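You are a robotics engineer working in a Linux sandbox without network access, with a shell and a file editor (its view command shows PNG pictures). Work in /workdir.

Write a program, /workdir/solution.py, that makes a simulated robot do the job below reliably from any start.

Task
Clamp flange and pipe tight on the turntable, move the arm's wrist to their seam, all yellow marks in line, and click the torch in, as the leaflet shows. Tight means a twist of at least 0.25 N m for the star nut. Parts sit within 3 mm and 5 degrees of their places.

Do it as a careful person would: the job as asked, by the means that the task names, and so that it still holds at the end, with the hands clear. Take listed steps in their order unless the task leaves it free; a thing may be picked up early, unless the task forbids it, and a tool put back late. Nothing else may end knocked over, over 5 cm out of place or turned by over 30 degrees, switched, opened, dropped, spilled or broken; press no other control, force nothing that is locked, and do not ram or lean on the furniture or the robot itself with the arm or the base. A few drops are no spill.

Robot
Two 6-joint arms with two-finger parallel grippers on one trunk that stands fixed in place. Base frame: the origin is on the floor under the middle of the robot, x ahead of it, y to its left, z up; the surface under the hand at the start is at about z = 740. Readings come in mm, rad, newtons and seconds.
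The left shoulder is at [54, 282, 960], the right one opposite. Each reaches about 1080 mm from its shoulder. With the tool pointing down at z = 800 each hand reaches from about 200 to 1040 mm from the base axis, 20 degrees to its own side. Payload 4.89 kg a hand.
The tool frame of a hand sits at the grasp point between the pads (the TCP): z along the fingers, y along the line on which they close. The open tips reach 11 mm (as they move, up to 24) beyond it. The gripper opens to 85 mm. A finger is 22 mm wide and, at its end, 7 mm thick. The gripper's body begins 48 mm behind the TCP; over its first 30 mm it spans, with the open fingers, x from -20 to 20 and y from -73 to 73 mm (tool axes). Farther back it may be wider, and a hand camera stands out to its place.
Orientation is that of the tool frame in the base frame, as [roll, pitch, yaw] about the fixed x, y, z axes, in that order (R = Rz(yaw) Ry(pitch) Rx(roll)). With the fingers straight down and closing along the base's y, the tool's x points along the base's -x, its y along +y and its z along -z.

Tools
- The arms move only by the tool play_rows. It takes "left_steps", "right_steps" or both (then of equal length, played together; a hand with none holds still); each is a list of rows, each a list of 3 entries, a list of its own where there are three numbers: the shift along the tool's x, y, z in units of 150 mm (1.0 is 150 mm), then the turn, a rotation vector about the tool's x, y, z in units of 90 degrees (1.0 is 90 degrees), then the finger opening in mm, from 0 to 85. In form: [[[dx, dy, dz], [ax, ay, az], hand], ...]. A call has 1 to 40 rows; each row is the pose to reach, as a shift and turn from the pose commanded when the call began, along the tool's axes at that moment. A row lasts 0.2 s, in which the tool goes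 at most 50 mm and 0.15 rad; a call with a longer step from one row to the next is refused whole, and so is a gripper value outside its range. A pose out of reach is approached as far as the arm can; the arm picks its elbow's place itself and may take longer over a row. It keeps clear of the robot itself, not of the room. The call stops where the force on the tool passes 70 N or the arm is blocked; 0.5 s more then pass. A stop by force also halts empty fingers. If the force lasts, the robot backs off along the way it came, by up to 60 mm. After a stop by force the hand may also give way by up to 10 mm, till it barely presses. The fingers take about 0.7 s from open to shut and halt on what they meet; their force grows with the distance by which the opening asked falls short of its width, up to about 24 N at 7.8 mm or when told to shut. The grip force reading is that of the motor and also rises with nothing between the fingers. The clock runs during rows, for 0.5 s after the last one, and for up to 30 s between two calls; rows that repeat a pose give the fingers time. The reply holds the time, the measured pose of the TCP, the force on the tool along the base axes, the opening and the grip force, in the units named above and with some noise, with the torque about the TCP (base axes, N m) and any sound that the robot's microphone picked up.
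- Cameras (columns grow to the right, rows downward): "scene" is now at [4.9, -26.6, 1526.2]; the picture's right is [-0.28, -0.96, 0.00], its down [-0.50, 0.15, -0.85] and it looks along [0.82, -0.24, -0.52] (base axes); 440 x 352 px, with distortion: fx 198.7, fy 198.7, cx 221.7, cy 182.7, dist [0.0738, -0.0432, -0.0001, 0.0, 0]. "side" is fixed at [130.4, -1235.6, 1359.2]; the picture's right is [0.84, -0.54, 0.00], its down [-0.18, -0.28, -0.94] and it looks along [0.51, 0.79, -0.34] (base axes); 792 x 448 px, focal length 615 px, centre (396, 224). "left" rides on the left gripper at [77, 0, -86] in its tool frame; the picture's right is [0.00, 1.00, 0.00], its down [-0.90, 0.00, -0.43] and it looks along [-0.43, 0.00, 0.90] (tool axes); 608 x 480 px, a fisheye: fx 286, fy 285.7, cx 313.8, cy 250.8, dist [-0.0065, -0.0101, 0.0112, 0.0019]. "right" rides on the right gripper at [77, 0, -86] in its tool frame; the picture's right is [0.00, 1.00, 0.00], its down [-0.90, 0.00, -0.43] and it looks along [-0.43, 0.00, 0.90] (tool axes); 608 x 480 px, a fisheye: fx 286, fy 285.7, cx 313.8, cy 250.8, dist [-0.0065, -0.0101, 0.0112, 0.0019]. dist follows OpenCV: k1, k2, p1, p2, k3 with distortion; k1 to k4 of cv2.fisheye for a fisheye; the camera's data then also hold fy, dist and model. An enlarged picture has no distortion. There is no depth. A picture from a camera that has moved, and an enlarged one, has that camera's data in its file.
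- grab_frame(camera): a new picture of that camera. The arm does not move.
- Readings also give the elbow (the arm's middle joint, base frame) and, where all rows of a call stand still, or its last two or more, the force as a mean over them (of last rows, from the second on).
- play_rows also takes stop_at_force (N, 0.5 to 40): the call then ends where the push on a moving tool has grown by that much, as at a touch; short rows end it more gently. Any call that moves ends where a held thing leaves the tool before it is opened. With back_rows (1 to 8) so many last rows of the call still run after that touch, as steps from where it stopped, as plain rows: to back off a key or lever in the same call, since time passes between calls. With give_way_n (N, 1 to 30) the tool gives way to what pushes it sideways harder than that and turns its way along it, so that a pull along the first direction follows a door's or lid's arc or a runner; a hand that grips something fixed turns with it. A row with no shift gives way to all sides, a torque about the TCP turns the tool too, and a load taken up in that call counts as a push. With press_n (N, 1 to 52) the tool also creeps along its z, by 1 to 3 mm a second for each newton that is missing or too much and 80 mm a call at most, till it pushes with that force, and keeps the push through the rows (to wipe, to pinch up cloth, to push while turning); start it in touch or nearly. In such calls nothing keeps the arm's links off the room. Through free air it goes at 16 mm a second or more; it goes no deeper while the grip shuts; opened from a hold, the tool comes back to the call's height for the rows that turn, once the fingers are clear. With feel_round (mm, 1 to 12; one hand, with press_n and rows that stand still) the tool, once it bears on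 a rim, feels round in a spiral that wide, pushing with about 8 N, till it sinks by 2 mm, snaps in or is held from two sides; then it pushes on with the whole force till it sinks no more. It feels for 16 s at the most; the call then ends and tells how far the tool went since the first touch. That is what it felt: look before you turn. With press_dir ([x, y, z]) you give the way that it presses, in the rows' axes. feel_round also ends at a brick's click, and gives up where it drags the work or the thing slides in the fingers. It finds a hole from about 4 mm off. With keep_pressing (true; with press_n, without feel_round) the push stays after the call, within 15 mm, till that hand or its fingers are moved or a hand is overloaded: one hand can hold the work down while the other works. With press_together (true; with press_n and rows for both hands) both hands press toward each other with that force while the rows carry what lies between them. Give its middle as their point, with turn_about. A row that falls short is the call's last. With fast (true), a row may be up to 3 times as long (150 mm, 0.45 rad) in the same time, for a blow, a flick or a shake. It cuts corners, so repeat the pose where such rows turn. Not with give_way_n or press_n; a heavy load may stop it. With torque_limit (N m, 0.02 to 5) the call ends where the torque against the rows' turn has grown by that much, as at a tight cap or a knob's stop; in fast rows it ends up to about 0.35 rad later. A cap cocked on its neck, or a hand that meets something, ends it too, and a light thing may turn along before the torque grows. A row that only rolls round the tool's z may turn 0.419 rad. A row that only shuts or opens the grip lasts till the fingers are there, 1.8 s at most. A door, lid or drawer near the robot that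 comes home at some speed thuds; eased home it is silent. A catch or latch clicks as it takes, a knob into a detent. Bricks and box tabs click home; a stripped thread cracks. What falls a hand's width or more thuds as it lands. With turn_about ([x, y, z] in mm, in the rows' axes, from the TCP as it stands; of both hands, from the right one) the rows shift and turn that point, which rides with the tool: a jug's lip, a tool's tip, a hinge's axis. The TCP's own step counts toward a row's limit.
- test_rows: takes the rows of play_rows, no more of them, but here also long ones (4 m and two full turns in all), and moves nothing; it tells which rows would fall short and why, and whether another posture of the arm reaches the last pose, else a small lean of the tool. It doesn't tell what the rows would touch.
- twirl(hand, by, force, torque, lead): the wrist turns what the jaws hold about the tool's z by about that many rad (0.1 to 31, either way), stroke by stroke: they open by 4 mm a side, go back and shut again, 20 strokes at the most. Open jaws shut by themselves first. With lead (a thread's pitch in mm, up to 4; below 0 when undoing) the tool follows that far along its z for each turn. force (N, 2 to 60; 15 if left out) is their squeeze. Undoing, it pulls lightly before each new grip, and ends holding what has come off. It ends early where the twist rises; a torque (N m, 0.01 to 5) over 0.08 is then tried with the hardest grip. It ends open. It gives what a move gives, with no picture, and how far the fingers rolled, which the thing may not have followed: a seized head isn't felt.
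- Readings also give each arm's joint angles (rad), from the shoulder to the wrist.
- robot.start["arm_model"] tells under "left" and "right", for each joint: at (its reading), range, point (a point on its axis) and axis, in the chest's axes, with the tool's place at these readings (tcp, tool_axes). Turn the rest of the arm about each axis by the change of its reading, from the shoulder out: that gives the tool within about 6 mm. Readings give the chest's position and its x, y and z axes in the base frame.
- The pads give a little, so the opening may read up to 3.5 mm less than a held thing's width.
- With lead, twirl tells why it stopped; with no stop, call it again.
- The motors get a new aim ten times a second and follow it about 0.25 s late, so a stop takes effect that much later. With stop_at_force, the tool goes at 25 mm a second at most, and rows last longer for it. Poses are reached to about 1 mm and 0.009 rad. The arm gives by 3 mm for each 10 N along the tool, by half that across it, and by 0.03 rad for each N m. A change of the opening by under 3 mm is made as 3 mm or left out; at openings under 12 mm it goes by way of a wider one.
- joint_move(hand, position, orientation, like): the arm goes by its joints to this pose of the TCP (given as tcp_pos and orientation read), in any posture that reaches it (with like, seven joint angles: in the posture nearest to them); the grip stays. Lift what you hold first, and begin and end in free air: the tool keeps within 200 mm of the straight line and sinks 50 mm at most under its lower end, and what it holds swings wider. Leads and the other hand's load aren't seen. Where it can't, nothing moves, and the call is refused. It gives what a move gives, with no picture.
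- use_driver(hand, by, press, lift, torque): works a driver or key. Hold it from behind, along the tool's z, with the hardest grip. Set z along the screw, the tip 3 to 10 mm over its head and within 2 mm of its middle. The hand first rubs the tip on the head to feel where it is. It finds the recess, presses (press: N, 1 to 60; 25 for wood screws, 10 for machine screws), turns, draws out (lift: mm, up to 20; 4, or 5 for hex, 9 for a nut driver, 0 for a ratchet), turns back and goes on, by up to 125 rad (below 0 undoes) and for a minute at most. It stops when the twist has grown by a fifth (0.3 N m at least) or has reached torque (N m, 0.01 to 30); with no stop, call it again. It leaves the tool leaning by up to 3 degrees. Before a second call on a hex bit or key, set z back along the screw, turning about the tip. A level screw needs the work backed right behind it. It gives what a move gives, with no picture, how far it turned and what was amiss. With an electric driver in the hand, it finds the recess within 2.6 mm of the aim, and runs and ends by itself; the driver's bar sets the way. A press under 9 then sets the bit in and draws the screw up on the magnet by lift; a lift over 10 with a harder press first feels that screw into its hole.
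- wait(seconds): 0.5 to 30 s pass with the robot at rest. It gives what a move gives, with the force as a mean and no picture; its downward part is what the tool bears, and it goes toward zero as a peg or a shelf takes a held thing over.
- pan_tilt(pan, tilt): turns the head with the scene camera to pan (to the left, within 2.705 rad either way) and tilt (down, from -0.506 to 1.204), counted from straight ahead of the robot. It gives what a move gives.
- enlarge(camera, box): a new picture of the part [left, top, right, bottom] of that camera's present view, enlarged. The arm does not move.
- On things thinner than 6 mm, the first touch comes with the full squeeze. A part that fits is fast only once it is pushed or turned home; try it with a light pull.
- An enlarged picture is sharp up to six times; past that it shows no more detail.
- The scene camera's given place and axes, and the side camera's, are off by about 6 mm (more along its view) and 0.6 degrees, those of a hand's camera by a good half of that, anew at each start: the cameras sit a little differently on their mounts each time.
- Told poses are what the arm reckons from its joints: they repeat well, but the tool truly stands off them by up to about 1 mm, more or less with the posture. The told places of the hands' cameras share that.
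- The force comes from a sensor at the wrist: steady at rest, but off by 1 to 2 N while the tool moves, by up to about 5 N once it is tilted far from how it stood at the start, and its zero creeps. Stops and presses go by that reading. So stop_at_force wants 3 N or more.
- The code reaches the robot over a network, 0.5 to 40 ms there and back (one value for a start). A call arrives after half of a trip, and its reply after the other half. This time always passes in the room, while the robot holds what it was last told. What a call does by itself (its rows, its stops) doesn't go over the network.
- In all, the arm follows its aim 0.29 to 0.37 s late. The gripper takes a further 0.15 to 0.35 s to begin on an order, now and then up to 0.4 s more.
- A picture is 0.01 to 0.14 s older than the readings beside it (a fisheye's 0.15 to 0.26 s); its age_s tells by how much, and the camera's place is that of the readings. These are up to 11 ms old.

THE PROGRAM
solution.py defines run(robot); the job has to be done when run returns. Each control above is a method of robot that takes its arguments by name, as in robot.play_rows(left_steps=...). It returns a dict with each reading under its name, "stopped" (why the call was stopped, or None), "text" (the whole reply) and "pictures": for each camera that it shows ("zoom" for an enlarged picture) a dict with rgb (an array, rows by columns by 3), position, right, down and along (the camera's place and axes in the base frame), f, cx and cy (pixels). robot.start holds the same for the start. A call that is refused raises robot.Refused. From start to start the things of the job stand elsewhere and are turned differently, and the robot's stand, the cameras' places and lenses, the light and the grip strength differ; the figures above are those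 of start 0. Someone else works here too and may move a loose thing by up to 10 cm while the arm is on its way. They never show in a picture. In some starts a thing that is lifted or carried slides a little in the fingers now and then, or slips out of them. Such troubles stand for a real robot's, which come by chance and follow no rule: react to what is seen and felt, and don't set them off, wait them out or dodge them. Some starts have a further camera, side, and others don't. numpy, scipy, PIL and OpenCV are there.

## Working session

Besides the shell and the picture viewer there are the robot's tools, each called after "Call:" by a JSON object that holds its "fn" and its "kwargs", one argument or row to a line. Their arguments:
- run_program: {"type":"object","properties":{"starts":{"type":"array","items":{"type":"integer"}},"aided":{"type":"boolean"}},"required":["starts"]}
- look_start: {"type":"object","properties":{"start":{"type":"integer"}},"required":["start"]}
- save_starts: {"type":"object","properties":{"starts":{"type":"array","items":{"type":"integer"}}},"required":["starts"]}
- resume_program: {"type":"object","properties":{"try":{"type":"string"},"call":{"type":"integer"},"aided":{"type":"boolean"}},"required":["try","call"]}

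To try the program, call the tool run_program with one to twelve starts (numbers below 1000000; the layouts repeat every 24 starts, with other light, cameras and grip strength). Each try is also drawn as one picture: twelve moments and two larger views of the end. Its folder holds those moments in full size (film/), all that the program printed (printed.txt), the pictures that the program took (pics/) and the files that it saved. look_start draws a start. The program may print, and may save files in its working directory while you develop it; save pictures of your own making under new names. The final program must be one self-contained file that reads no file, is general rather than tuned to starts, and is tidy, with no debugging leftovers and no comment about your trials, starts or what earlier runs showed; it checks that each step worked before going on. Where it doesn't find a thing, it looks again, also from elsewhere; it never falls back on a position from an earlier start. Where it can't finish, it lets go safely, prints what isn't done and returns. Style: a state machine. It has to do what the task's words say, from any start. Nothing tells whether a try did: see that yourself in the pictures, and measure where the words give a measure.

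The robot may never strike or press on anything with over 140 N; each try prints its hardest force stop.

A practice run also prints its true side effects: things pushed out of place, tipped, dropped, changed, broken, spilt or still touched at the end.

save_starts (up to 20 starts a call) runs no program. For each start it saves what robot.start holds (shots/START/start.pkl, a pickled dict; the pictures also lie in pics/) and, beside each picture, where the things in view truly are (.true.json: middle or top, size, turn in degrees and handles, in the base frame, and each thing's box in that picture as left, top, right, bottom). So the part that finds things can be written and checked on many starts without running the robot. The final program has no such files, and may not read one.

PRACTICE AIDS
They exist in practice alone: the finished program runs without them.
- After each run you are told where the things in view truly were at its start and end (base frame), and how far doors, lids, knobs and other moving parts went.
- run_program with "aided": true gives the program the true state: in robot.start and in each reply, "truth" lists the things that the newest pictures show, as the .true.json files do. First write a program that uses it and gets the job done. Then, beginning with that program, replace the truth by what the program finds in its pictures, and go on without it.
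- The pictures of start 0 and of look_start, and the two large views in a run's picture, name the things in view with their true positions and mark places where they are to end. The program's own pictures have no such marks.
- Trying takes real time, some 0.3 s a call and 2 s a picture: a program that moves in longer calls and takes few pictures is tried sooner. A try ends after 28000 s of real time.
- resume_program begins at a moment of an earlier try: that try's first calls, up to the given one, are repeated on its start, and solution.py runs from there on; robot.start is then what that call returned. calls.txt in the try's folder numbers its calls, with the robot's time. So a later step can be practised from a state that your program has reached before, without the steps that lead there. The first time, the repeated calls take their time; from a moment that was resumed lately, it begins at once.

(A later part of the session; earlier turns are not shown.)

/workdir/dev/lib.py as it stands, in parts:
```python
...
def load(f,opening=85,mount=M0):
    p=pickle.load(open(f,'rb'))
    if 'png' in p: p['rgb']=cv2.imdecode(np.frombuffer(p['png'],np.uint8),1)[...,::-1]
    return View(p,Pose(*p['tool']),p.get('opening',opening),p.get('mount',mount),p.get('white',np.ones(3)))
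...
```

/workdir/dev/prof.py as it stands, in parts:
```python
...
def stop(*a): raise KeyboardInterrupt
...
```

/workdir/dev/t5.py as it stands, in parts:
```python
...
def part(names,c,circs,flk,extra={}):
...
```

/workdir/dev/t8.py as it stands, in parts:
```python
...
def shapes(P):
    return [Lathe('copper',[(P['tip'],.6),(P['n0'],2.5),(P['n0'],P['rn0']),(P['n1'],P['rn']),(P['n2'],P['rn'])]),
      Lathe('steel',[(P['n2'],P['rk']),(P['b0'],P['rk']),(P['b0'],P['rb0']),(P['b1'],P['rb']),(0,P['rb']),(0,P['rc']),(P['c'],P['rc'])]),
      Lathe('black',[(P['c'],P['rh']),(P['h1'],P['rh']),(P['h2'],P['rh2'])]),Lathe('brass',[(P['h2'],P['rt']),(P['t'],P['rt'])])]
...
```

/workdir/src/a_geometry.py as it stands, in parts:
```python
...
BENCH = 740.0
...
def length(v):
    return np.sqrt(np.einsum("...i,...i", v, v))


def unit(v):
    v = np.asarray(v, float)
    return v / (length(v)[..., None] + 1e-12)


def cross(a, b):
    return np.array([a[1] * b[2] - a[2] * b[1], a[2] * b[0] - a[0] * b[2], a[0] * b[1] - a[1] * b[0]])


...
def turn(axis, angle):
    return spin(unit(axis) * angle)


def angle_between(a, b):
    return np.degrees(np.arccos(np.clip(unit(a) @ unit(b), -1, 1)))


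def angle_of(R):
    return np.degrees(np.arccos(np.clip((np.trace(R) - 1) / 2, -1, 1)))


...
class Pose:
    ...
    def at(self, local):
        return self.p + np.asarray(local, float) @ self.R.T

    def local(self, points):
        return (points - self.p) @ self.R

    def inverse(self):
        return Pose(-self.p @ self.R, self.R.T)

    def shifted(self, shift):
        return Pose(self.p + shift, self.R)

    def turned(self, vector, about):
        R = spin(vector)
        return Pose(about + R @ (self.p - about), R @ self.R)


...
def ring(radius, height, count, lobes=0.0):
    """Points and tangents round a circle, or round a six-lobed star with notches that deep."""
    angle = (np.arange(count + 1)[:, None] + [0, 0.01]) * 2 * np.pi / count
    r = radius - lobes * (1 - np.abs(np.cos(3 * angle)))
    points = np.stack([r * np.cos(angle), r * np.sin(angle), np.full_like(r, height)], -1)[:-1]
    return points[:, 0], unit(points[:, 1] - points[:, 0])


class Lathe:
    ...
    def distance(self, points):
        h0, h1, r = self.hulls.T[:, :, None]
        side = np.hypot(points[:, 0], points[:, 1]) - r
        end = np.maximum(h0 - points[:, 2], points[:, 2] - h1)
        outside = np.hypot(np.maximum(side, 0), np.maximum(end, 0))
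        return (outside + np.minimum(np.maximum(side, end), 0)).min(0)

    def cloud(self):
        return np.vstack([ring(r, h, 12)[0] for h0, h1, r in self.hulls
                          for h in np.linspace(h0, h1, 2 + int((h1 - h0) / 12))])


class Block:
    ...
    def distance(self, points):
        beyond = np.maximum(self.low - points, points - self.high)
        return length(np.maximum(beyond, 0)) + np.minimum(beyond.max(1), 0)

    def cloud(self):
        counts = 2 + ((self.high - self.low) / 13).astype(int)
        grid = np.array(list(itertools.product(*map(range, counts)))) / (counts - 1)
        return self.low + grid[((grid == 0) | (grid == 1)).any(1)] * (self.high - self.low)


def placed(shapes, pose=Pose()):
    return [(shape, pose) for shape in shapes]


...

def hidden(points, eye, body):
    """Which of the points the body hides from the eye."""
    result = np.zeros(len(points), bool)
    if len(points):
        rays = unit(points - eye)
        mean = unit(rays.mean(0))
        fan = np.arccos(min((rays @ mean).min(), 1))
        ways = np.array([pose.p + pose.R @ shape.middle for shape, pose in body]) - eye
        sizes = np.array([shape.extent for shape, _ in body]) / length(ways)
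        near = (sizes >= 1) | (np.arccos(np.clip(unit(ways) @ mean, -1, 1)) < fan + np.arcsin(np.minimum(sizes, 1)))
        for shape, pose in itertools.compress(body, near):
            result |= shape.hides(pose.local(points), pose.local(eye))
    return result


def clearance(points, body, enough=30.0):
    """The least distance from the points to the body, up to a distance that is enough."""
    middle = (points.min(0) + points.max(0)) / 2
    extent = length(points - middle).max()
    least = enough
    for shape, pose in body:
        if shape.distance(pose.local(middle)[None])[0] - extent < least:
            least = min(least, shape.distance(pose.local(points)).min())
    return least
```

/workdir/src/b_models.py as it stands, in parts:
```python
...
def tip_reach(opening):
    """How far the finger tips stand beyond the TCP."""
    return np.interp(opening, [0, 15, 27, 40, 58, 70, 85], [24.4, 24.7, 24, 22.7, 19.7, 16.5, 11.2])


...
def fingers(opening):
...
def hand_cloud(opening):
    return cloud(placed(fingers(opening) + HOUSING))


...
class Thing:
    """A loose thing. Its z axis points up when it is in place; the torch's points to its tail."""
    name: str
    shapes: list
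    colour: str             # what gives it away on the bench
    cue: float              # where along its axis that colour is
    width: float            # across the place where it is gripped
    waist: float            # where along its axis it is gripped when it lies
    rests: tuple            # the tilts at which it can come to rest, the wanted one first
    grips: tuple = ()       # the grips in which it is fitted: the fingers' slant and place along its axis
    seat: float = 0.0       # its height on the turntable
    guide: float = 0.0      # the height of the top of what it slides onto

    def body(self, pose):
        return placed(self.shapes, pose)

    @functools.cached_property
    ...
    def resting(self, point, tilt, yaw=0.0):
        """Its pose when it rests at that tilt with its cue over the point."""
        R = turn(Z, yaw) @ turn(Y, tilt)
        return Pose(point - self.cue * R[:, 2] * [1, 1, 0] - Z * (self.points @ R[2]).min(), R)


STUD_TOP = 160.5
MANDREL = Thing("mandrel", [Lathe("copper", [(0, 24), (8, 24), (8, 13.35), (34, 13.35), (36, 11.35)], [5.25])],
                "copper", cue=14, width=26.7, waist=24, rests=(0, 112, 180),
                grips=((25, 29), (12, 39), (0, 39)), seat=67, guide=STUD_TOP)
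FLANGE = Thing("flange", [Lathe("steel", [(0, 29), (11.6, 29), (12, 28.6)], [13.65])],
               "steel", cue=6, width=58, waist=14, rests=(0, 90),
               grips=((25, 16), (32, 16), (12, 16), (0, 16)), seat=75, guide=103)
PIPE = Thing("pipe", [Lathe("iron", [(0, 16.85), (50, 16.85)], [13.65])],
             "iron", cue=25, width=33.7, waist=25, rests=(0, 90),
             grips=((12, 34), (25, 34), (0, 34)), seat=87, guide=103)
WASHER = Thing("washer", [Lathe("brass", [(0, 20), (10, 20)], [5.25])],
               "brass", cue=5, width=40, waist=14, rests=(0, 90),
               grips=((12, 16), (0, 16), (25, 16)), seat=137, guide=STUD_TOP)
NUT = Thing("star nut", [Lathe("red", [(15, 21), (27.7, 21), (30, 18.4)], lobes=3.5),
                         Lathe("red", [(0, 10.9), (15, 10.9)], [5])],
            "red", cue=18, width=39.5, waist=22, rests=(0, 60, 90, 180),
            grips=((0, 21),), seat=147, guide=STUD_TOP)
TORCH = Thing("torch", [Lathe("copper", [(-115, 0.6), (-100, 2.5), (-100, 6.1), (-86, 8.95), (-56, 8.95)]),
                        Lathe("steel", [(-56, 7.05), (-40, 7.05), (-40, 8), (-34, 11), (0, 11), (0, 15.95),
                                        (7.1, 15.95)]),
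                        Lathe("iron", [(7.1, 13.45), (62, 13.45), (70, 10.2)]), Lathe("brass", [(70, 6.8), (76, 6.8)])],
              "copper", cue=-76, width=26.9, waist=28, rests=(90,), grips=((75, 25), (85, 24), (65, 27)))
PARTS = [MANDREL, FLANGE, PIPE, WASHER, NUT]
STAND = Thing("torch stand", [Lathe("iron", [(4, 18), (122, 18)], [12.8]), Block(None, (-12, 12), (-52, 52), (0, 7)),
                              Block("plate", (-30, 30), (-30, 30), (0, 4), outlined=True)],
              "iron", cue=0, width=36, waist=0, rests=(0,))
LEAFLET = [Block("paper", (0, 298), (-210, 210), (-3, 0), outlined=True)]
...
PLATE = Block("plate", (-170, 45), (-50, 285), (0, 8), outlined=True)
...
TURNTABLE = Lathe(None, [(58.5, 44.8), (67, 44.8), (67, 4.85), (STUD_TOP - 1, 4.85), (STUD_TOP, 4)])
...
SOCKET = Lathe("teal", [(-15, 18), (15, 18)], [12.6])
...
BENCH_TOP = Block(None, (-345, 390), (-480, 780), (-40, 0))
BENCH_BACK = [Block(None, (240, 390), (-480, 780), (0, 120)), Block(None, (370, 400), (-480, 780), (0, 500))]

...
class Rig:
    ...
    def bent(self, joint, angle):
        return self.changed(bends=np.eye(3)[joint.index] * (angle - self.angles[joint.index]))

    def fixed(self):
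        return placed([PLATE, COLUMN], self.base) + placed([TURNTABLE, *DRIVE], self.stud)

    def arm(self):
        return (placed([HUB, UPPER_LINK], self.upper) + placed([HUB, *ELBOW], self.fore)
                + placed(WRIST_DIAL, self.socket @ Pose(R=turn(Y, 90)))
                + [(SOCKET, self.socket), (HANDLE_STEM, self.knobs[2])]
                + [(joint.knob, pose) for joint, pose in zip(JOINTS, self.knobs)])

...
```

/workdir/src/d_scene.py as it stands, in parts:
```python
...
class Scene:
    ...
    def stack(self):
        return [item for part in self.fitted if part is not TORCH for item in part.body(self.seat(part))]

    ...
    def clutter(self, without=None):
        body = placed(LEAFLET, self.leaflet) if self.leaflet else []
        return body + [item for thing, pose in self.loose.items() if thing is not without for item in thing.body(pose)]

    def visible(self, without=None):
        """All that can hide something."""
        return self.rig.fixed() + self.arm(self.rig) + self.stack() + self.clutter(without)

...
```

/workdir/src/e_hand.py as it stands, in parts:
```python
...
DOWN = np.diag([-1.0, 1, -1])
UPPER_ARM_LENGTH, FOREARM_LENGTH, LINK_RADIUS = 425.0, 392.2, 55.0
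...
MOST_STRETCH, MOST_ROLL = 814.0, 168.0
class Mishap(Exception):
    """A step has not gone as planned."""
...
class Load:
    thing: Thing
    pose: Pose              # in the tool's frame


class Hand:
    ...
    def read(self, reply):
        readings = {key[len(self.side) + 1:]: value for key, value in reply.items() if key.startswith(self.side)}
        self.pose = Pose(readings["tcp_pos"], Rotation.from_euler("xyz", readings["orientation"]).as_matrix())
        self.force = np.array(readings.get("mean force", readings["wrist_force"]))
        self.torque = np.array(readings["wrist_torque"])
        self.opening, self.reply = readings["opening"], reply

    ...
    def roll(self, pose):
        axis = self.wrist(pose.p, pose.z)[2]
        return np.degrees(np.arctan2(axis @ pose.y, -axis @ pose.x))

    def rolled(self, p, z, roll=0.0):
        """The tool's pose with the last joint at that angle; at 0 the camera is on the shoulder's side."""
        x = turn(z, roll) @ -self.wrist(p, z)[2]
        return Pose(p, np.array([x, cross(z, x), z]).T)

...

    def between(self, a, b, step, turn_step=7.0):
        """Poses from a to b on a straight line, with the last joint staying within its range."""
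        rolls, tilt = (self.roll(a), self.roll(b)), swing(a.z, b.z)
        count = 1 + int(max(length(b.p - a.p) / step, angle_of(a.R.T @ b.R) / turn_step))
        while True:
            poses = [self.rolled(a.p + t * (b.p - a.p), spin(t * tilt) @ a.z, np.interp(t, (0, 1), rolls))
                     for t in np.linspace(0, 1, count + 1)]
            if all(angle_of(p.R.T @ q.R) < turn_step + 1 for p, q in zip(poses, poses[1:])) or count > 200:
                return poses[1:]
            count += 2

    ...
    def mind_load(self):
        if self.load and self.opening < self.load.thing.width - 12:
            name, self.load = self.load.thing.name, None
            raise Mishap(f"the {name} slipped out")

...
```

View /workdir/my/back.png

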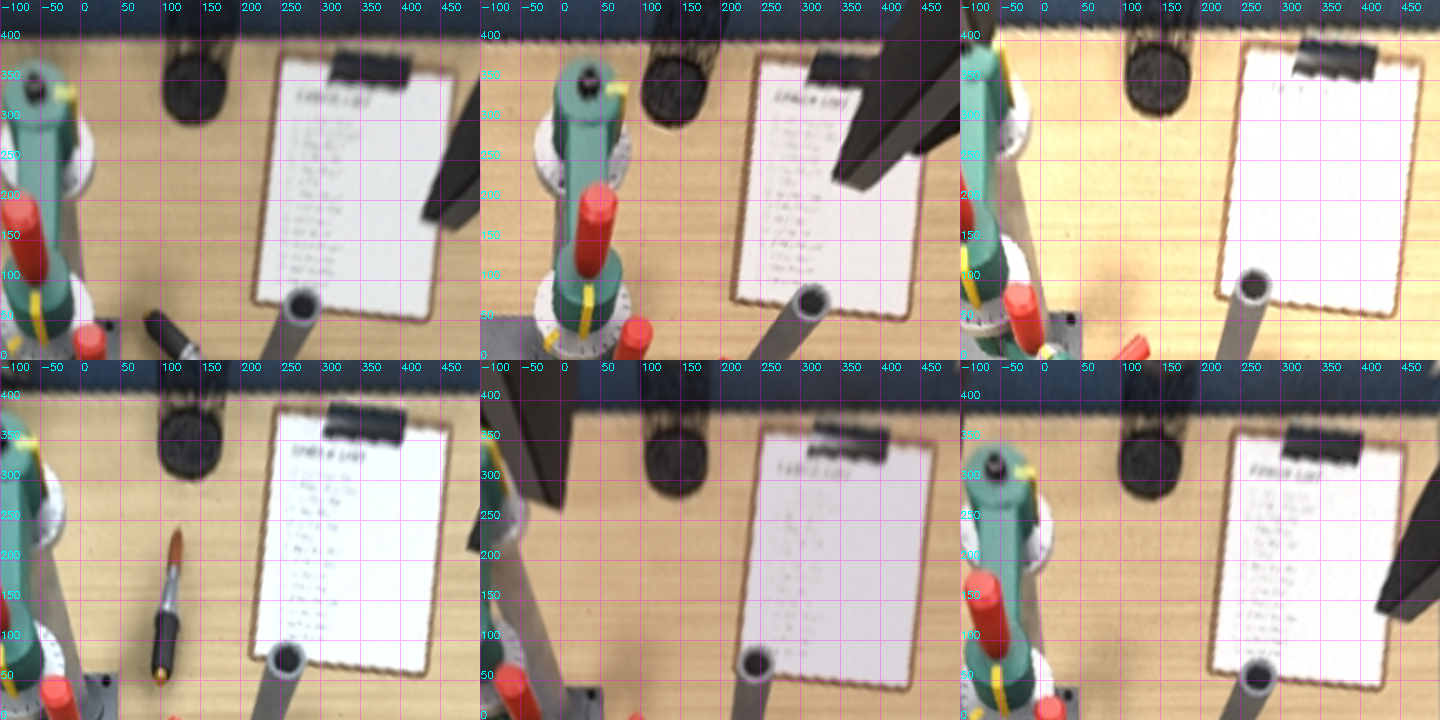

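```bash
cd /workdir && python - <<'EOF'
def sub(f,a,b,n=1):
    s=open(f).read(); assert s.count(a)>=1,(f,a); open(f,'w').write(s.replace(a,b) if n==0 else s.replace(a,b,n))
# geometry: faster clearance
sub('src/a_geometry.py','''    middle = (points.min(0) + points.max(0)) / 2
    extent = length(points - middle).max()
    least = enough
    for shape, pose in body:
        if shape.distance(pose.local(middle)[None])[0] - extent < least:
            least = min(least, shape.distance(pose.local(points)).min())
    return least
''','''    middles, extents = bounds(body)
    gaps = np.sqrt(np.maximum((points ** 2).sum(1) - 2 * middles @ points.T + (middles ** 2).sum(1)[:, None], 0))
    gaps -= extents[:, None]
    least = enough
    for (shape, pose), gap, nearest in zip(body, gaps, gaps.min(1)):
        if nearest < least:
            least = min(least, shape.distance(pose.local(points[gap < least])).min())
    return least
''')
sub('src/a_geometry.py','''def hidden(points, eye, body):''','''def bounds(body):
    """The middles and radii of balls round the body's shapes."""
    return (np.array([pose.p + pose.R @ shape.middle for shape, pose in body]),
            np.array([shape.extent for shape, _ in body]))


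def hidden(points, eye, body):''')
sub('src/a_geometry.py','''        ways = np.array([pose.p + pose.R @ shape.middle for shape, pose in body]) - eye
        sizes = np.array([shape.extent for shape, _ in body]) / length(ways)
''','''        middles, extents = bounds(body)
        ways = middles - eye
        sizes = extents / length(ways)
''')
# models
sub('src/b_models.py','''    width: float            # across the place where it is gripped
    waist: float            # where along its axis it is gripped when it lies
''','''    width: float            # across the place where it is gripped to be fitted
    waists: tuple           # where along its axis it can be gripped when it lies, and how wide it is there
''')
for a,b in (('width=26.7, waist=24','width=26.7, waists=((24, 26.7),)'),('width=58, waist=14','width=58, waists=((14, 58),)'),('width=33.7, waist=25','width=33.7, waists=((25, 33.7),)'),
 ('width=40, waist=14','width=40, waists=((14, 40),)'),('width=39.5, waist=22','width=39.5, waists=((22, 39.5),)'),('width=36, waist=0','width=36, waists=()'),
 ('width=26.9, waist=28, rests=(90,), grips=((75, 25), (85, 24), (65, 27)))','''width=26.9, waists=((28, 26.9), (50, 26.9), (-22, 22), (-68, 17.9)), rests=(90,),
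              grips=tuple((slant, along) for along in (28, 42, 55) for slant in (90, 75, 105, 60, 120)))''')): sub('src/b_models.py',a,b)
sub('src/b_models.py','''BENCH_BACK = [''','''FLOORS = [BENCH_TOP, PLATE, *STAND.shapes[1:]]
BENCH_BACK = [''')
# hand
sub('src/e_hand.py','''    pose: Pose              # in the tool's frame
''','''    pose: Pose              # in the tool's frame
    width: float
''')
sub('src/e_hand.py','self.load.thing.width - 12','self.load.width - 10')
sub('src/e_hand.py','''    def between(self, a, b''','''    def eased(self, pose, about):
        """The pose, leaned about that point by the few degrees that it takes to come within reach."""
        side = unit(cross(pose.p - self.shoulder, Z))
        poses = (pose.turned(lean * side, about) for lean in np.arange(0, 3.6, 0.5))
        return next((leaned for leaned in poses if self.links(leaned) is not None), pose)

    def between(self, a, b''')
EOF
cat > src/f_planning.py <<'EOF'
# ---------------------------------------------------------------------------- planning

HOVER = 60.0            # how far above a grasp the hand stops to look
PAD_DEPTH = 14.0        # how far the finger tips go past the middle of what they grip
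ABOVE_STUD = 18.0
TORCH_OUT = 130.0       # how far out of its seat the torch is lined up


@dataclass
class Grasp:
    hand: Hand
    pose: Pose              # of the tool
    load: Load
    opening: int            # of the fingers on their way in and out


def gripping(frame, slant, along, width, depth=PAD_DEPTH):
    """The tool's pose for a grip across the frame's z axis, slanted against it about the frame's y."""
    R = frame.R @ turn(Y, -slant) @ DOWN
    return Pose(frame.at(along * Z) + (depth - tip_reach(width)) * R[:, 2], R)


def tilt_of(thing, pose):
    """The one of its rests in which the thing is."""
    return min(thing.rests, key=lambda tilt: abs(tilt - angle_between(pose.z, Z)))


def about_axis(pose, bearing):
    return pose @ Pose(R=turn(Z, bearing))


def way_out(thing):
    """How far out of its seat the thing is clear of what it slides onto or into."""
    return TORCH_OUT if thing is TORCH else STUD_TOP + ABOVE_STUD - thing.seat


class Planner:
    """Chooses grasps, places and routes that the arms reach and that keep clear of the scene."""

    def __init__(self, scene, right, left):
        self.scene, self.right, self.left = scene, right, left

    def obstacles(self, without=None):
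        return self.scene.visible(without) + placed([BENCH_TOP, *BENCH_BACK], self.scene.rig.base)

    @staticmethod
    def room(hand, pose, opening, obstacles, load=None):
        """How far the arm stays from the obstacles at that pose; minus infinity if it can't take it."""
        links = hand.links(pose)
        if links is None:
            return -np.inf
        room = min(clearance(pose.at(hand_cloud(round(opening))), obstacles),
                   clearance(links, obstacles, LINK_RADIUS + 30) - LINK_RADIUS)
        return min(room, clearance((pose @ load.pose).at(load.thing.points), obstacles)) if load else room

    def room_from_above(self, hand, pose, opening, without):
        """The least room on the way straight up from the pose into the open, floors aside."""
        obstacles = [item for item in self.obstacles(without) if item[0] not in FLOORS]
        least = np.inf
        for rise in np.arange(0, 240, 30):
            room = self.room(hand, pose.shifted(rise * Z), opening, obstacles)
            least = min(least, room)
            if room < 0 or room > 22 and rise >= HOVER:
                break
        return least

    def above_floors(self, pose, openings):
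        """Whether the finger tips stay clear of the bench and what is flat on it, at all these openings."""
        tips = np.vstack([cloud(placed(fingers(round(opening))[1::3], pose)) for opening in openings])
        return clearance(tips, [item for item in self.obstacles() if item[0] in FLOORS], 3) > 1.7

    # routes

    def route(self, hand, goal, without=None):
        """The poses by which the hand gets to the goal."""
        start, obstacles = hand.aim, self.obstacles(without)

        def room(pose):
            return self.room(hand, pose, max(hand.opening, hand.grip), obstacles, hand.load)

        def raised(pose, height):
            pose = pose.shifted(max(BENCH + height - pose.p[2], 0) * Z)
            back = unit((hand.shoulder - pose.p) * [1, 1, 0])
            ways = (hand.rolled(pose.p + k * back, pose.z, np.clip(hand.roll(pose), 1 - MOST_ROLL, MOST_ROLL - 1))
                    for k in range(0, 300, 10))
            return next((way for way in ways if hand.links(way) is not None), pose)

        def free(pose, margin):
            """Close to or straight above an end of the route, what room that end has will do."""
            for end, end_room in ends:
                if length(pose.p - end.p) < 45 or length((pose.p - end.p)[:2]) < 25:
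                    margin = min(margin, end_room - 1, max(end_room / 2, 3))
            return room(pose) > margin

        ends, routes = [(start, room(start)), (goal, room(goal))], [[goal]]
        for height in (110, 170, 240, 300, 360, 420):
            up, down = raised(start, height), raised(goal, height)
            middle = hand.between(up, down, length(down.p - up.p) / 1.9 + 1, 360)[0]
            front = middle.shifted((self.scene.rig.base.p[0] - 320 - middle.p[0]) * X)
            routes += [[up, goal], [down, goal], [up, down, goal], [up, front, down, goal]]
        routes.sort(key=lambda way: sum(30 + length(b.p - a.p) for a, b in zip([start] + way, way)))
        for margin, way in itertools.product((22, 12), routes):
            if all(free(pose, margin) for a, b in zip([start] + way, way) for pose in hand.between(a, b, 15)):
                return way
        raise Mishap(f"there is no free way for the {hand.side} hand")

    # grasps

    def grasps(self, hand, thing, pose, grips):
        """The grasps by which the hand can take the thing where it is, the easiest first.

        Each of the grips is a slant, a place along the thing's axis and the thing's width there.
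        """
        bearings = [(bearing, 0) for bearing in range(0, 360, 15)]
        if tilt_of(thing, pose) % 180:
            level = unit(cross(Z, pose.z))
            pose = Pose(pose.p, np.array([cross(level, pose.z), level, pose.z]).T)
            bearings = [(side + lean, 6 * abs(lean)) for side in (0, 180) for lean in (0, 8, -8, 16, -16)]
        options = []
        for (rank, grip), (bearing, penalty) in itertools.product(enumerate(grips), bearings):
            frame = about_axis(pose, bearing)
            tool = gripping(frame, *grip)
            if tool.z[2] < -0.4 and hand.links(tool) is not None:
                cost = 25 * rank + penalty + 0.2 * abs(hand.roll(tool)) + 0.1 * angle_of(hand.aim.R.T @ tool.R)
                options.append((cost, frame, grip))
        options.sort(key=lambda option: option[0])
        for spare, margin, least_depth in ((22, 14, 8), (22, 7, 6), (14, 4, 3)):
            for _, frame, (slant, along, width) in options:
                opening, most_depth = min(round(width + spare), 85), PAD_DEPTH
                if abs(slant) < 70 and thing is not TORCH:
                    rise = along - 2 - 11 * abs(np.sin(np.radians(slant)))
                    most_depth = min(PAD_DEPTH, rise / np.cos(np.radians(slant)))
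                tools = (gripping(frame, slant, along, width, d) for d in np.arange(most_depth, least_depth - 0.1, -1))
                tool = next((tool for tool in tools if self.above_floors(tool, (width, opening))), None)
                if tool and self.room_from_above(hand, tool, opening, thing) > margin:
                    yield Grasp(hand, tool, Load(thing, tool.inverse() @ frame, width), opening)

    def final_grasp(self, thing, pose):
        """A grasp in which the right hand can fit the thing, or None."""
        if tilt_of(thing, pose) != thing.rests[0]:
            return None
        grasps = self.grasps(self.right, thing, pose, [(*grip, thing.width) for grip in thing.grips])
        return next((grasp for grasp in itertools.islice(grasps, 30) if self.delivery(grasp.load)), None)

    def transfer(self, thing):
        """A grasp, and a place to set the thing down at, that bring it closer to being fitted."""
        pose = self.scene.loose[thing]
        now = tilt_of(thing, pose)
        for tilt in (tilt for tilt in thing.rests if tilt <= now):
            if now == 0:
                grips = [*thing.grips, *((slant, thing.grips[0][1]) for slant in (0, 25, 38))]
                grips = [(*grip, thing.width) for grip in grips]
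            else:
                slants = sorted(range(0, 181, 15), key=lambda slant: max(abs(slant - now), abs(slant - tilt)))
                grips = [(sign * slant, *waist) for waist in thing.waists for slant in slants[:7] for sign in (1, -1)]
            for hand in (self.right, self.left):
                for grasp in itertools.islice(self.grasps(hand, thing, pose, grips), 6):
                    if place := self.placement(hand, grasp.load, tilt, pose.p):
                        return grasp, place
        raise Mishap(f"neither hand can take the {thing.name} where it is")

    def placement(self, hand, load, tilt, near):
        """The tool's pose at which the load rests at that tilt on a free spot of the bench, or None."""
        thing, base = load.thing, self.scene.rig.base
        obstacles = [item for item in self.obstacles(thing) if item[0] is not BENCH_TOP]
        spots = [base.at([x, y, 0]) for x in range(-280, 0, 35) for y in range(-330, 560, 35)]
        spots = [spot for spot in spots if 500 < length((spot - self.right.shoulder)[:2]) < 880]
        spots.sort(key=lambda spot: length(spot - near))
        for margin, spot in itertools.product((42, 25), spots):
            if clearance(spot[None] + 10 * Z, obstacles, 200) < margin + thing.width / 2:
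                continue
            options = []
            for yaw, bearing in itertools.product(range(0, 360, 30), range(0, 360, 8) if tilt % 180 else (0,)):
                pose = thing.resting(spot, tilt, yaw)
                pose = about_axis(pose.shifted((spot - pose.at(thing.middle)) * [1, 1, 0]), bearing)
                tool = pose @ load.pose.inverse()
                if tool.z[2] < -0.35 and abs(tool.y[2]) < 0.1 and hand.links(tool) is not None:
                    options.append((abs(hand.roll(tool)), pose, tool))
            opening = min(load.width + 18, 85)
            for _, pose, tool in sorted(options, key=lambda option: option[0]):
                if (self.rests_freely(thing, pose, obstacles, margin)
                        and self.above_floors(tool.shifted(2 * Z), (load.width, opening))
                        and self.room_from_above(hand, tool, opening, thing) > 12
                        and (tilt != thing.rests[0] or self.final_grasp(thing, pose))):
                    return tool
        return None

    def rests_freely(self, thing, pose, obstacles, margin):
        points = pose.at(thing.points)
        inside = BENCH_TOP.low[:2] + 35 < self.scene.rig.base.local(points)[:, :2]
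        return inside.all() and clearance(points, obstacles, margin) >= margin

    # fitting

    def withdrawn(self, seated, load, distance):
        """The tool's pose at which the load is that far out of its seat."""
        tool = seated.shifted(distance * self.scene.seat(load.thing).z)
        return self.right.eased(tool, (tool @ load.pose).p) if load.thing is NUT else tool

    def delivery(self, load):
        """The tool's pose at which the load is seated, and how far short of it the hand has to stop."""
        thing, hand = load.thing, self.right
        seat, out = self.scene.seat(thing), way_out(thing)
        near = [TURNTABLE, SOCKET] + [shape for part in self.scene.fitted for shape in part.shapes]
        obstacles = [item for item in self.obstacles(thing) if item[0] not in near]
        tools = [about_axis(seat, bearing) @ load.pose.inverse() for bearing in range(0, 360, 10)]
        if thing is TORCH:
            tools.sort(key=lambda tool: angle_between(tool.z, self.scene.rig.base.R @ [0.75, -0.3, -0.6]))
        else:
            tools.sort(key=lambda tool: abs(hand.roll(tool)))
        stud_top = self.scene.rig.stud.at(ring(5, STUD_TOP, 8)[0])
        for tool in tools[:20]:
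            poses = [self.withdrawn(tool, load, k * out) for k in (1, 0, 0.3, 0.6)]
            if all(self.room(hand, pose, min(load.width + 16, 85), obstacles) > 8 for pose in poses):
                blocked = (rise for rise in np.arange(out, -0.5, -1) if clearance(
                    stud_top, placed(fingers(round(load.width)), tool.shifted(rise * seat.z))) < 2.5)
                short = next(blocked, -1) + 1
                if thing is TORCH or short < max(thing.guide - thing.seat - 8, 1):
                    return tool, short
        return None

    def knob_path(self, joint):
        """The tool's pose as a function of the joint's angle, for a grasp that suits the whole turn."""
        rig, hand = self.scene.rig, self.right
        angles = np.linspace(rig.angles[joint.index], joint.goal, 7)
        rigs = [rig.bent(joint, angle) for angle in angles]
        others = rig.fixed() + self.scene.stack() + self.scene.clutter()
        options = []
        for slant, bearing in itertools.product(range(-120, 121, 10), range(0, 360, 15)):
            grip = gripping(Pose(R=turn(Z, bearing)), slant, joint.grip, joint.width)
            tools = [bent.knobs[joint.index] @ grip for bent in rigs[::3]]
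            if all(tool.z[2] < -0.55 for tool in tools):
                cost = sum(angle_between(tool.z, -Z) + 0.1 * abs(hand.roll(tool)) for tool in tools)
                options.append((cost, grip))
        for _, grip in sorted(options, key=lambda option: option[0]):
            tools = [bent.knobs[joint.index] @ grip for bent in rigs]
            poses = list(zip(rigs, tools)) + [(rigs[k], tools[k].shifted(-HOVER * tools[k].z)) for k in (0, -1)]
            rolls = [hand.roll(tool) for tool in tools]
            if np.abs(np.diff(rolls)).max() < 90 and all(
                    self.room(hand, tool, joint.width + 22,
                              others + [item for item in self.scene.arm(bent) if item[0] is not joint.knob]) > 5
                    and hand.links(tool.shifted(6 * unit(tool.p - hand.shoulder))) is not None for bent, tool in poses):
                return lambda angle: rig.bent(joint, angle).knobs[joint.index] @ grip
        raise Mishap(f"the {joint.name}'s knob is out of reach")

    def press_pose(self):
        """The tool's pose at which the shut fingers bear on the top of the torch's collar.

        That spot is right above the wrist's axis, so a push straight down turns no joint.
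        """
        socket, hand = self.scene.rig.socket, self.right
        ahead = unit(-socket.z * [1, 1, 0])
        edge = socket.p + COLLAR_TOP @ np.array([ahead, Z])
        obstacles = [item for item in self.obstacles(TORCH) if item[0] is not SOCKET]
        for side in (-1, 1):
            R = np.array([side * ahead, side * cross(ahead, Z), -Z]).T
            tool = Pose(edge + 11 * ahead + tip_reach(0) * Z + 3.5 * R[:, 1], R)
            if all(self.room(hand, tool.shifted(rise * Z), 0, obstacles) > 6 for rise in (0, 30)):
                return tool
        raise Mishap("the torch's collar is out of reach")


EOF
grep -n "twirl" -r runs/01*_start0/printed.txt runs/00*/printed.txt 2>/dev/null | head -5; ls runs/012_start0 runs/010_start0 | head -40; head -5 runs/012_start0/calls.txt
```

```text
runs/009_start0/printed.txt:1: 197.7 r twirl [ 820.3 -129.8  919.9] [   0.7    1.1 -139.3] F [-0.   0.6 -0.5] T [-0.1, -0.02, 0.01] op 57.6 0.0 stops so far: 1, the hardest at 73 N fingers rolled: 18.151 strokes: 7
runs/010_start0:
calls.txt
film
film.png
h0.pkl
h0.png
h1.pkl
h1.png
h1z.pkl
h1z.png
h2.pkl
h2.png
h2z.pkl
h2z.png
pics
printed.txt
s0.png
solution.py
t0.pkl
t0.png
t0z.pkl
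t0z.png
t1.pkl
t1.png
t1z.pkl
t1z.png

runs/012_start0:
calls.txt
film
film.png
i0_.pkl
i0_.png
i9.pkl
i9.png
pics
printed.txt
solution.py
1 1.9 s play_rows
2 3.5 s play_rows
3 5.3 s play_rows
4 5.3 s grab_frame
5 6.5 s play_rows
```

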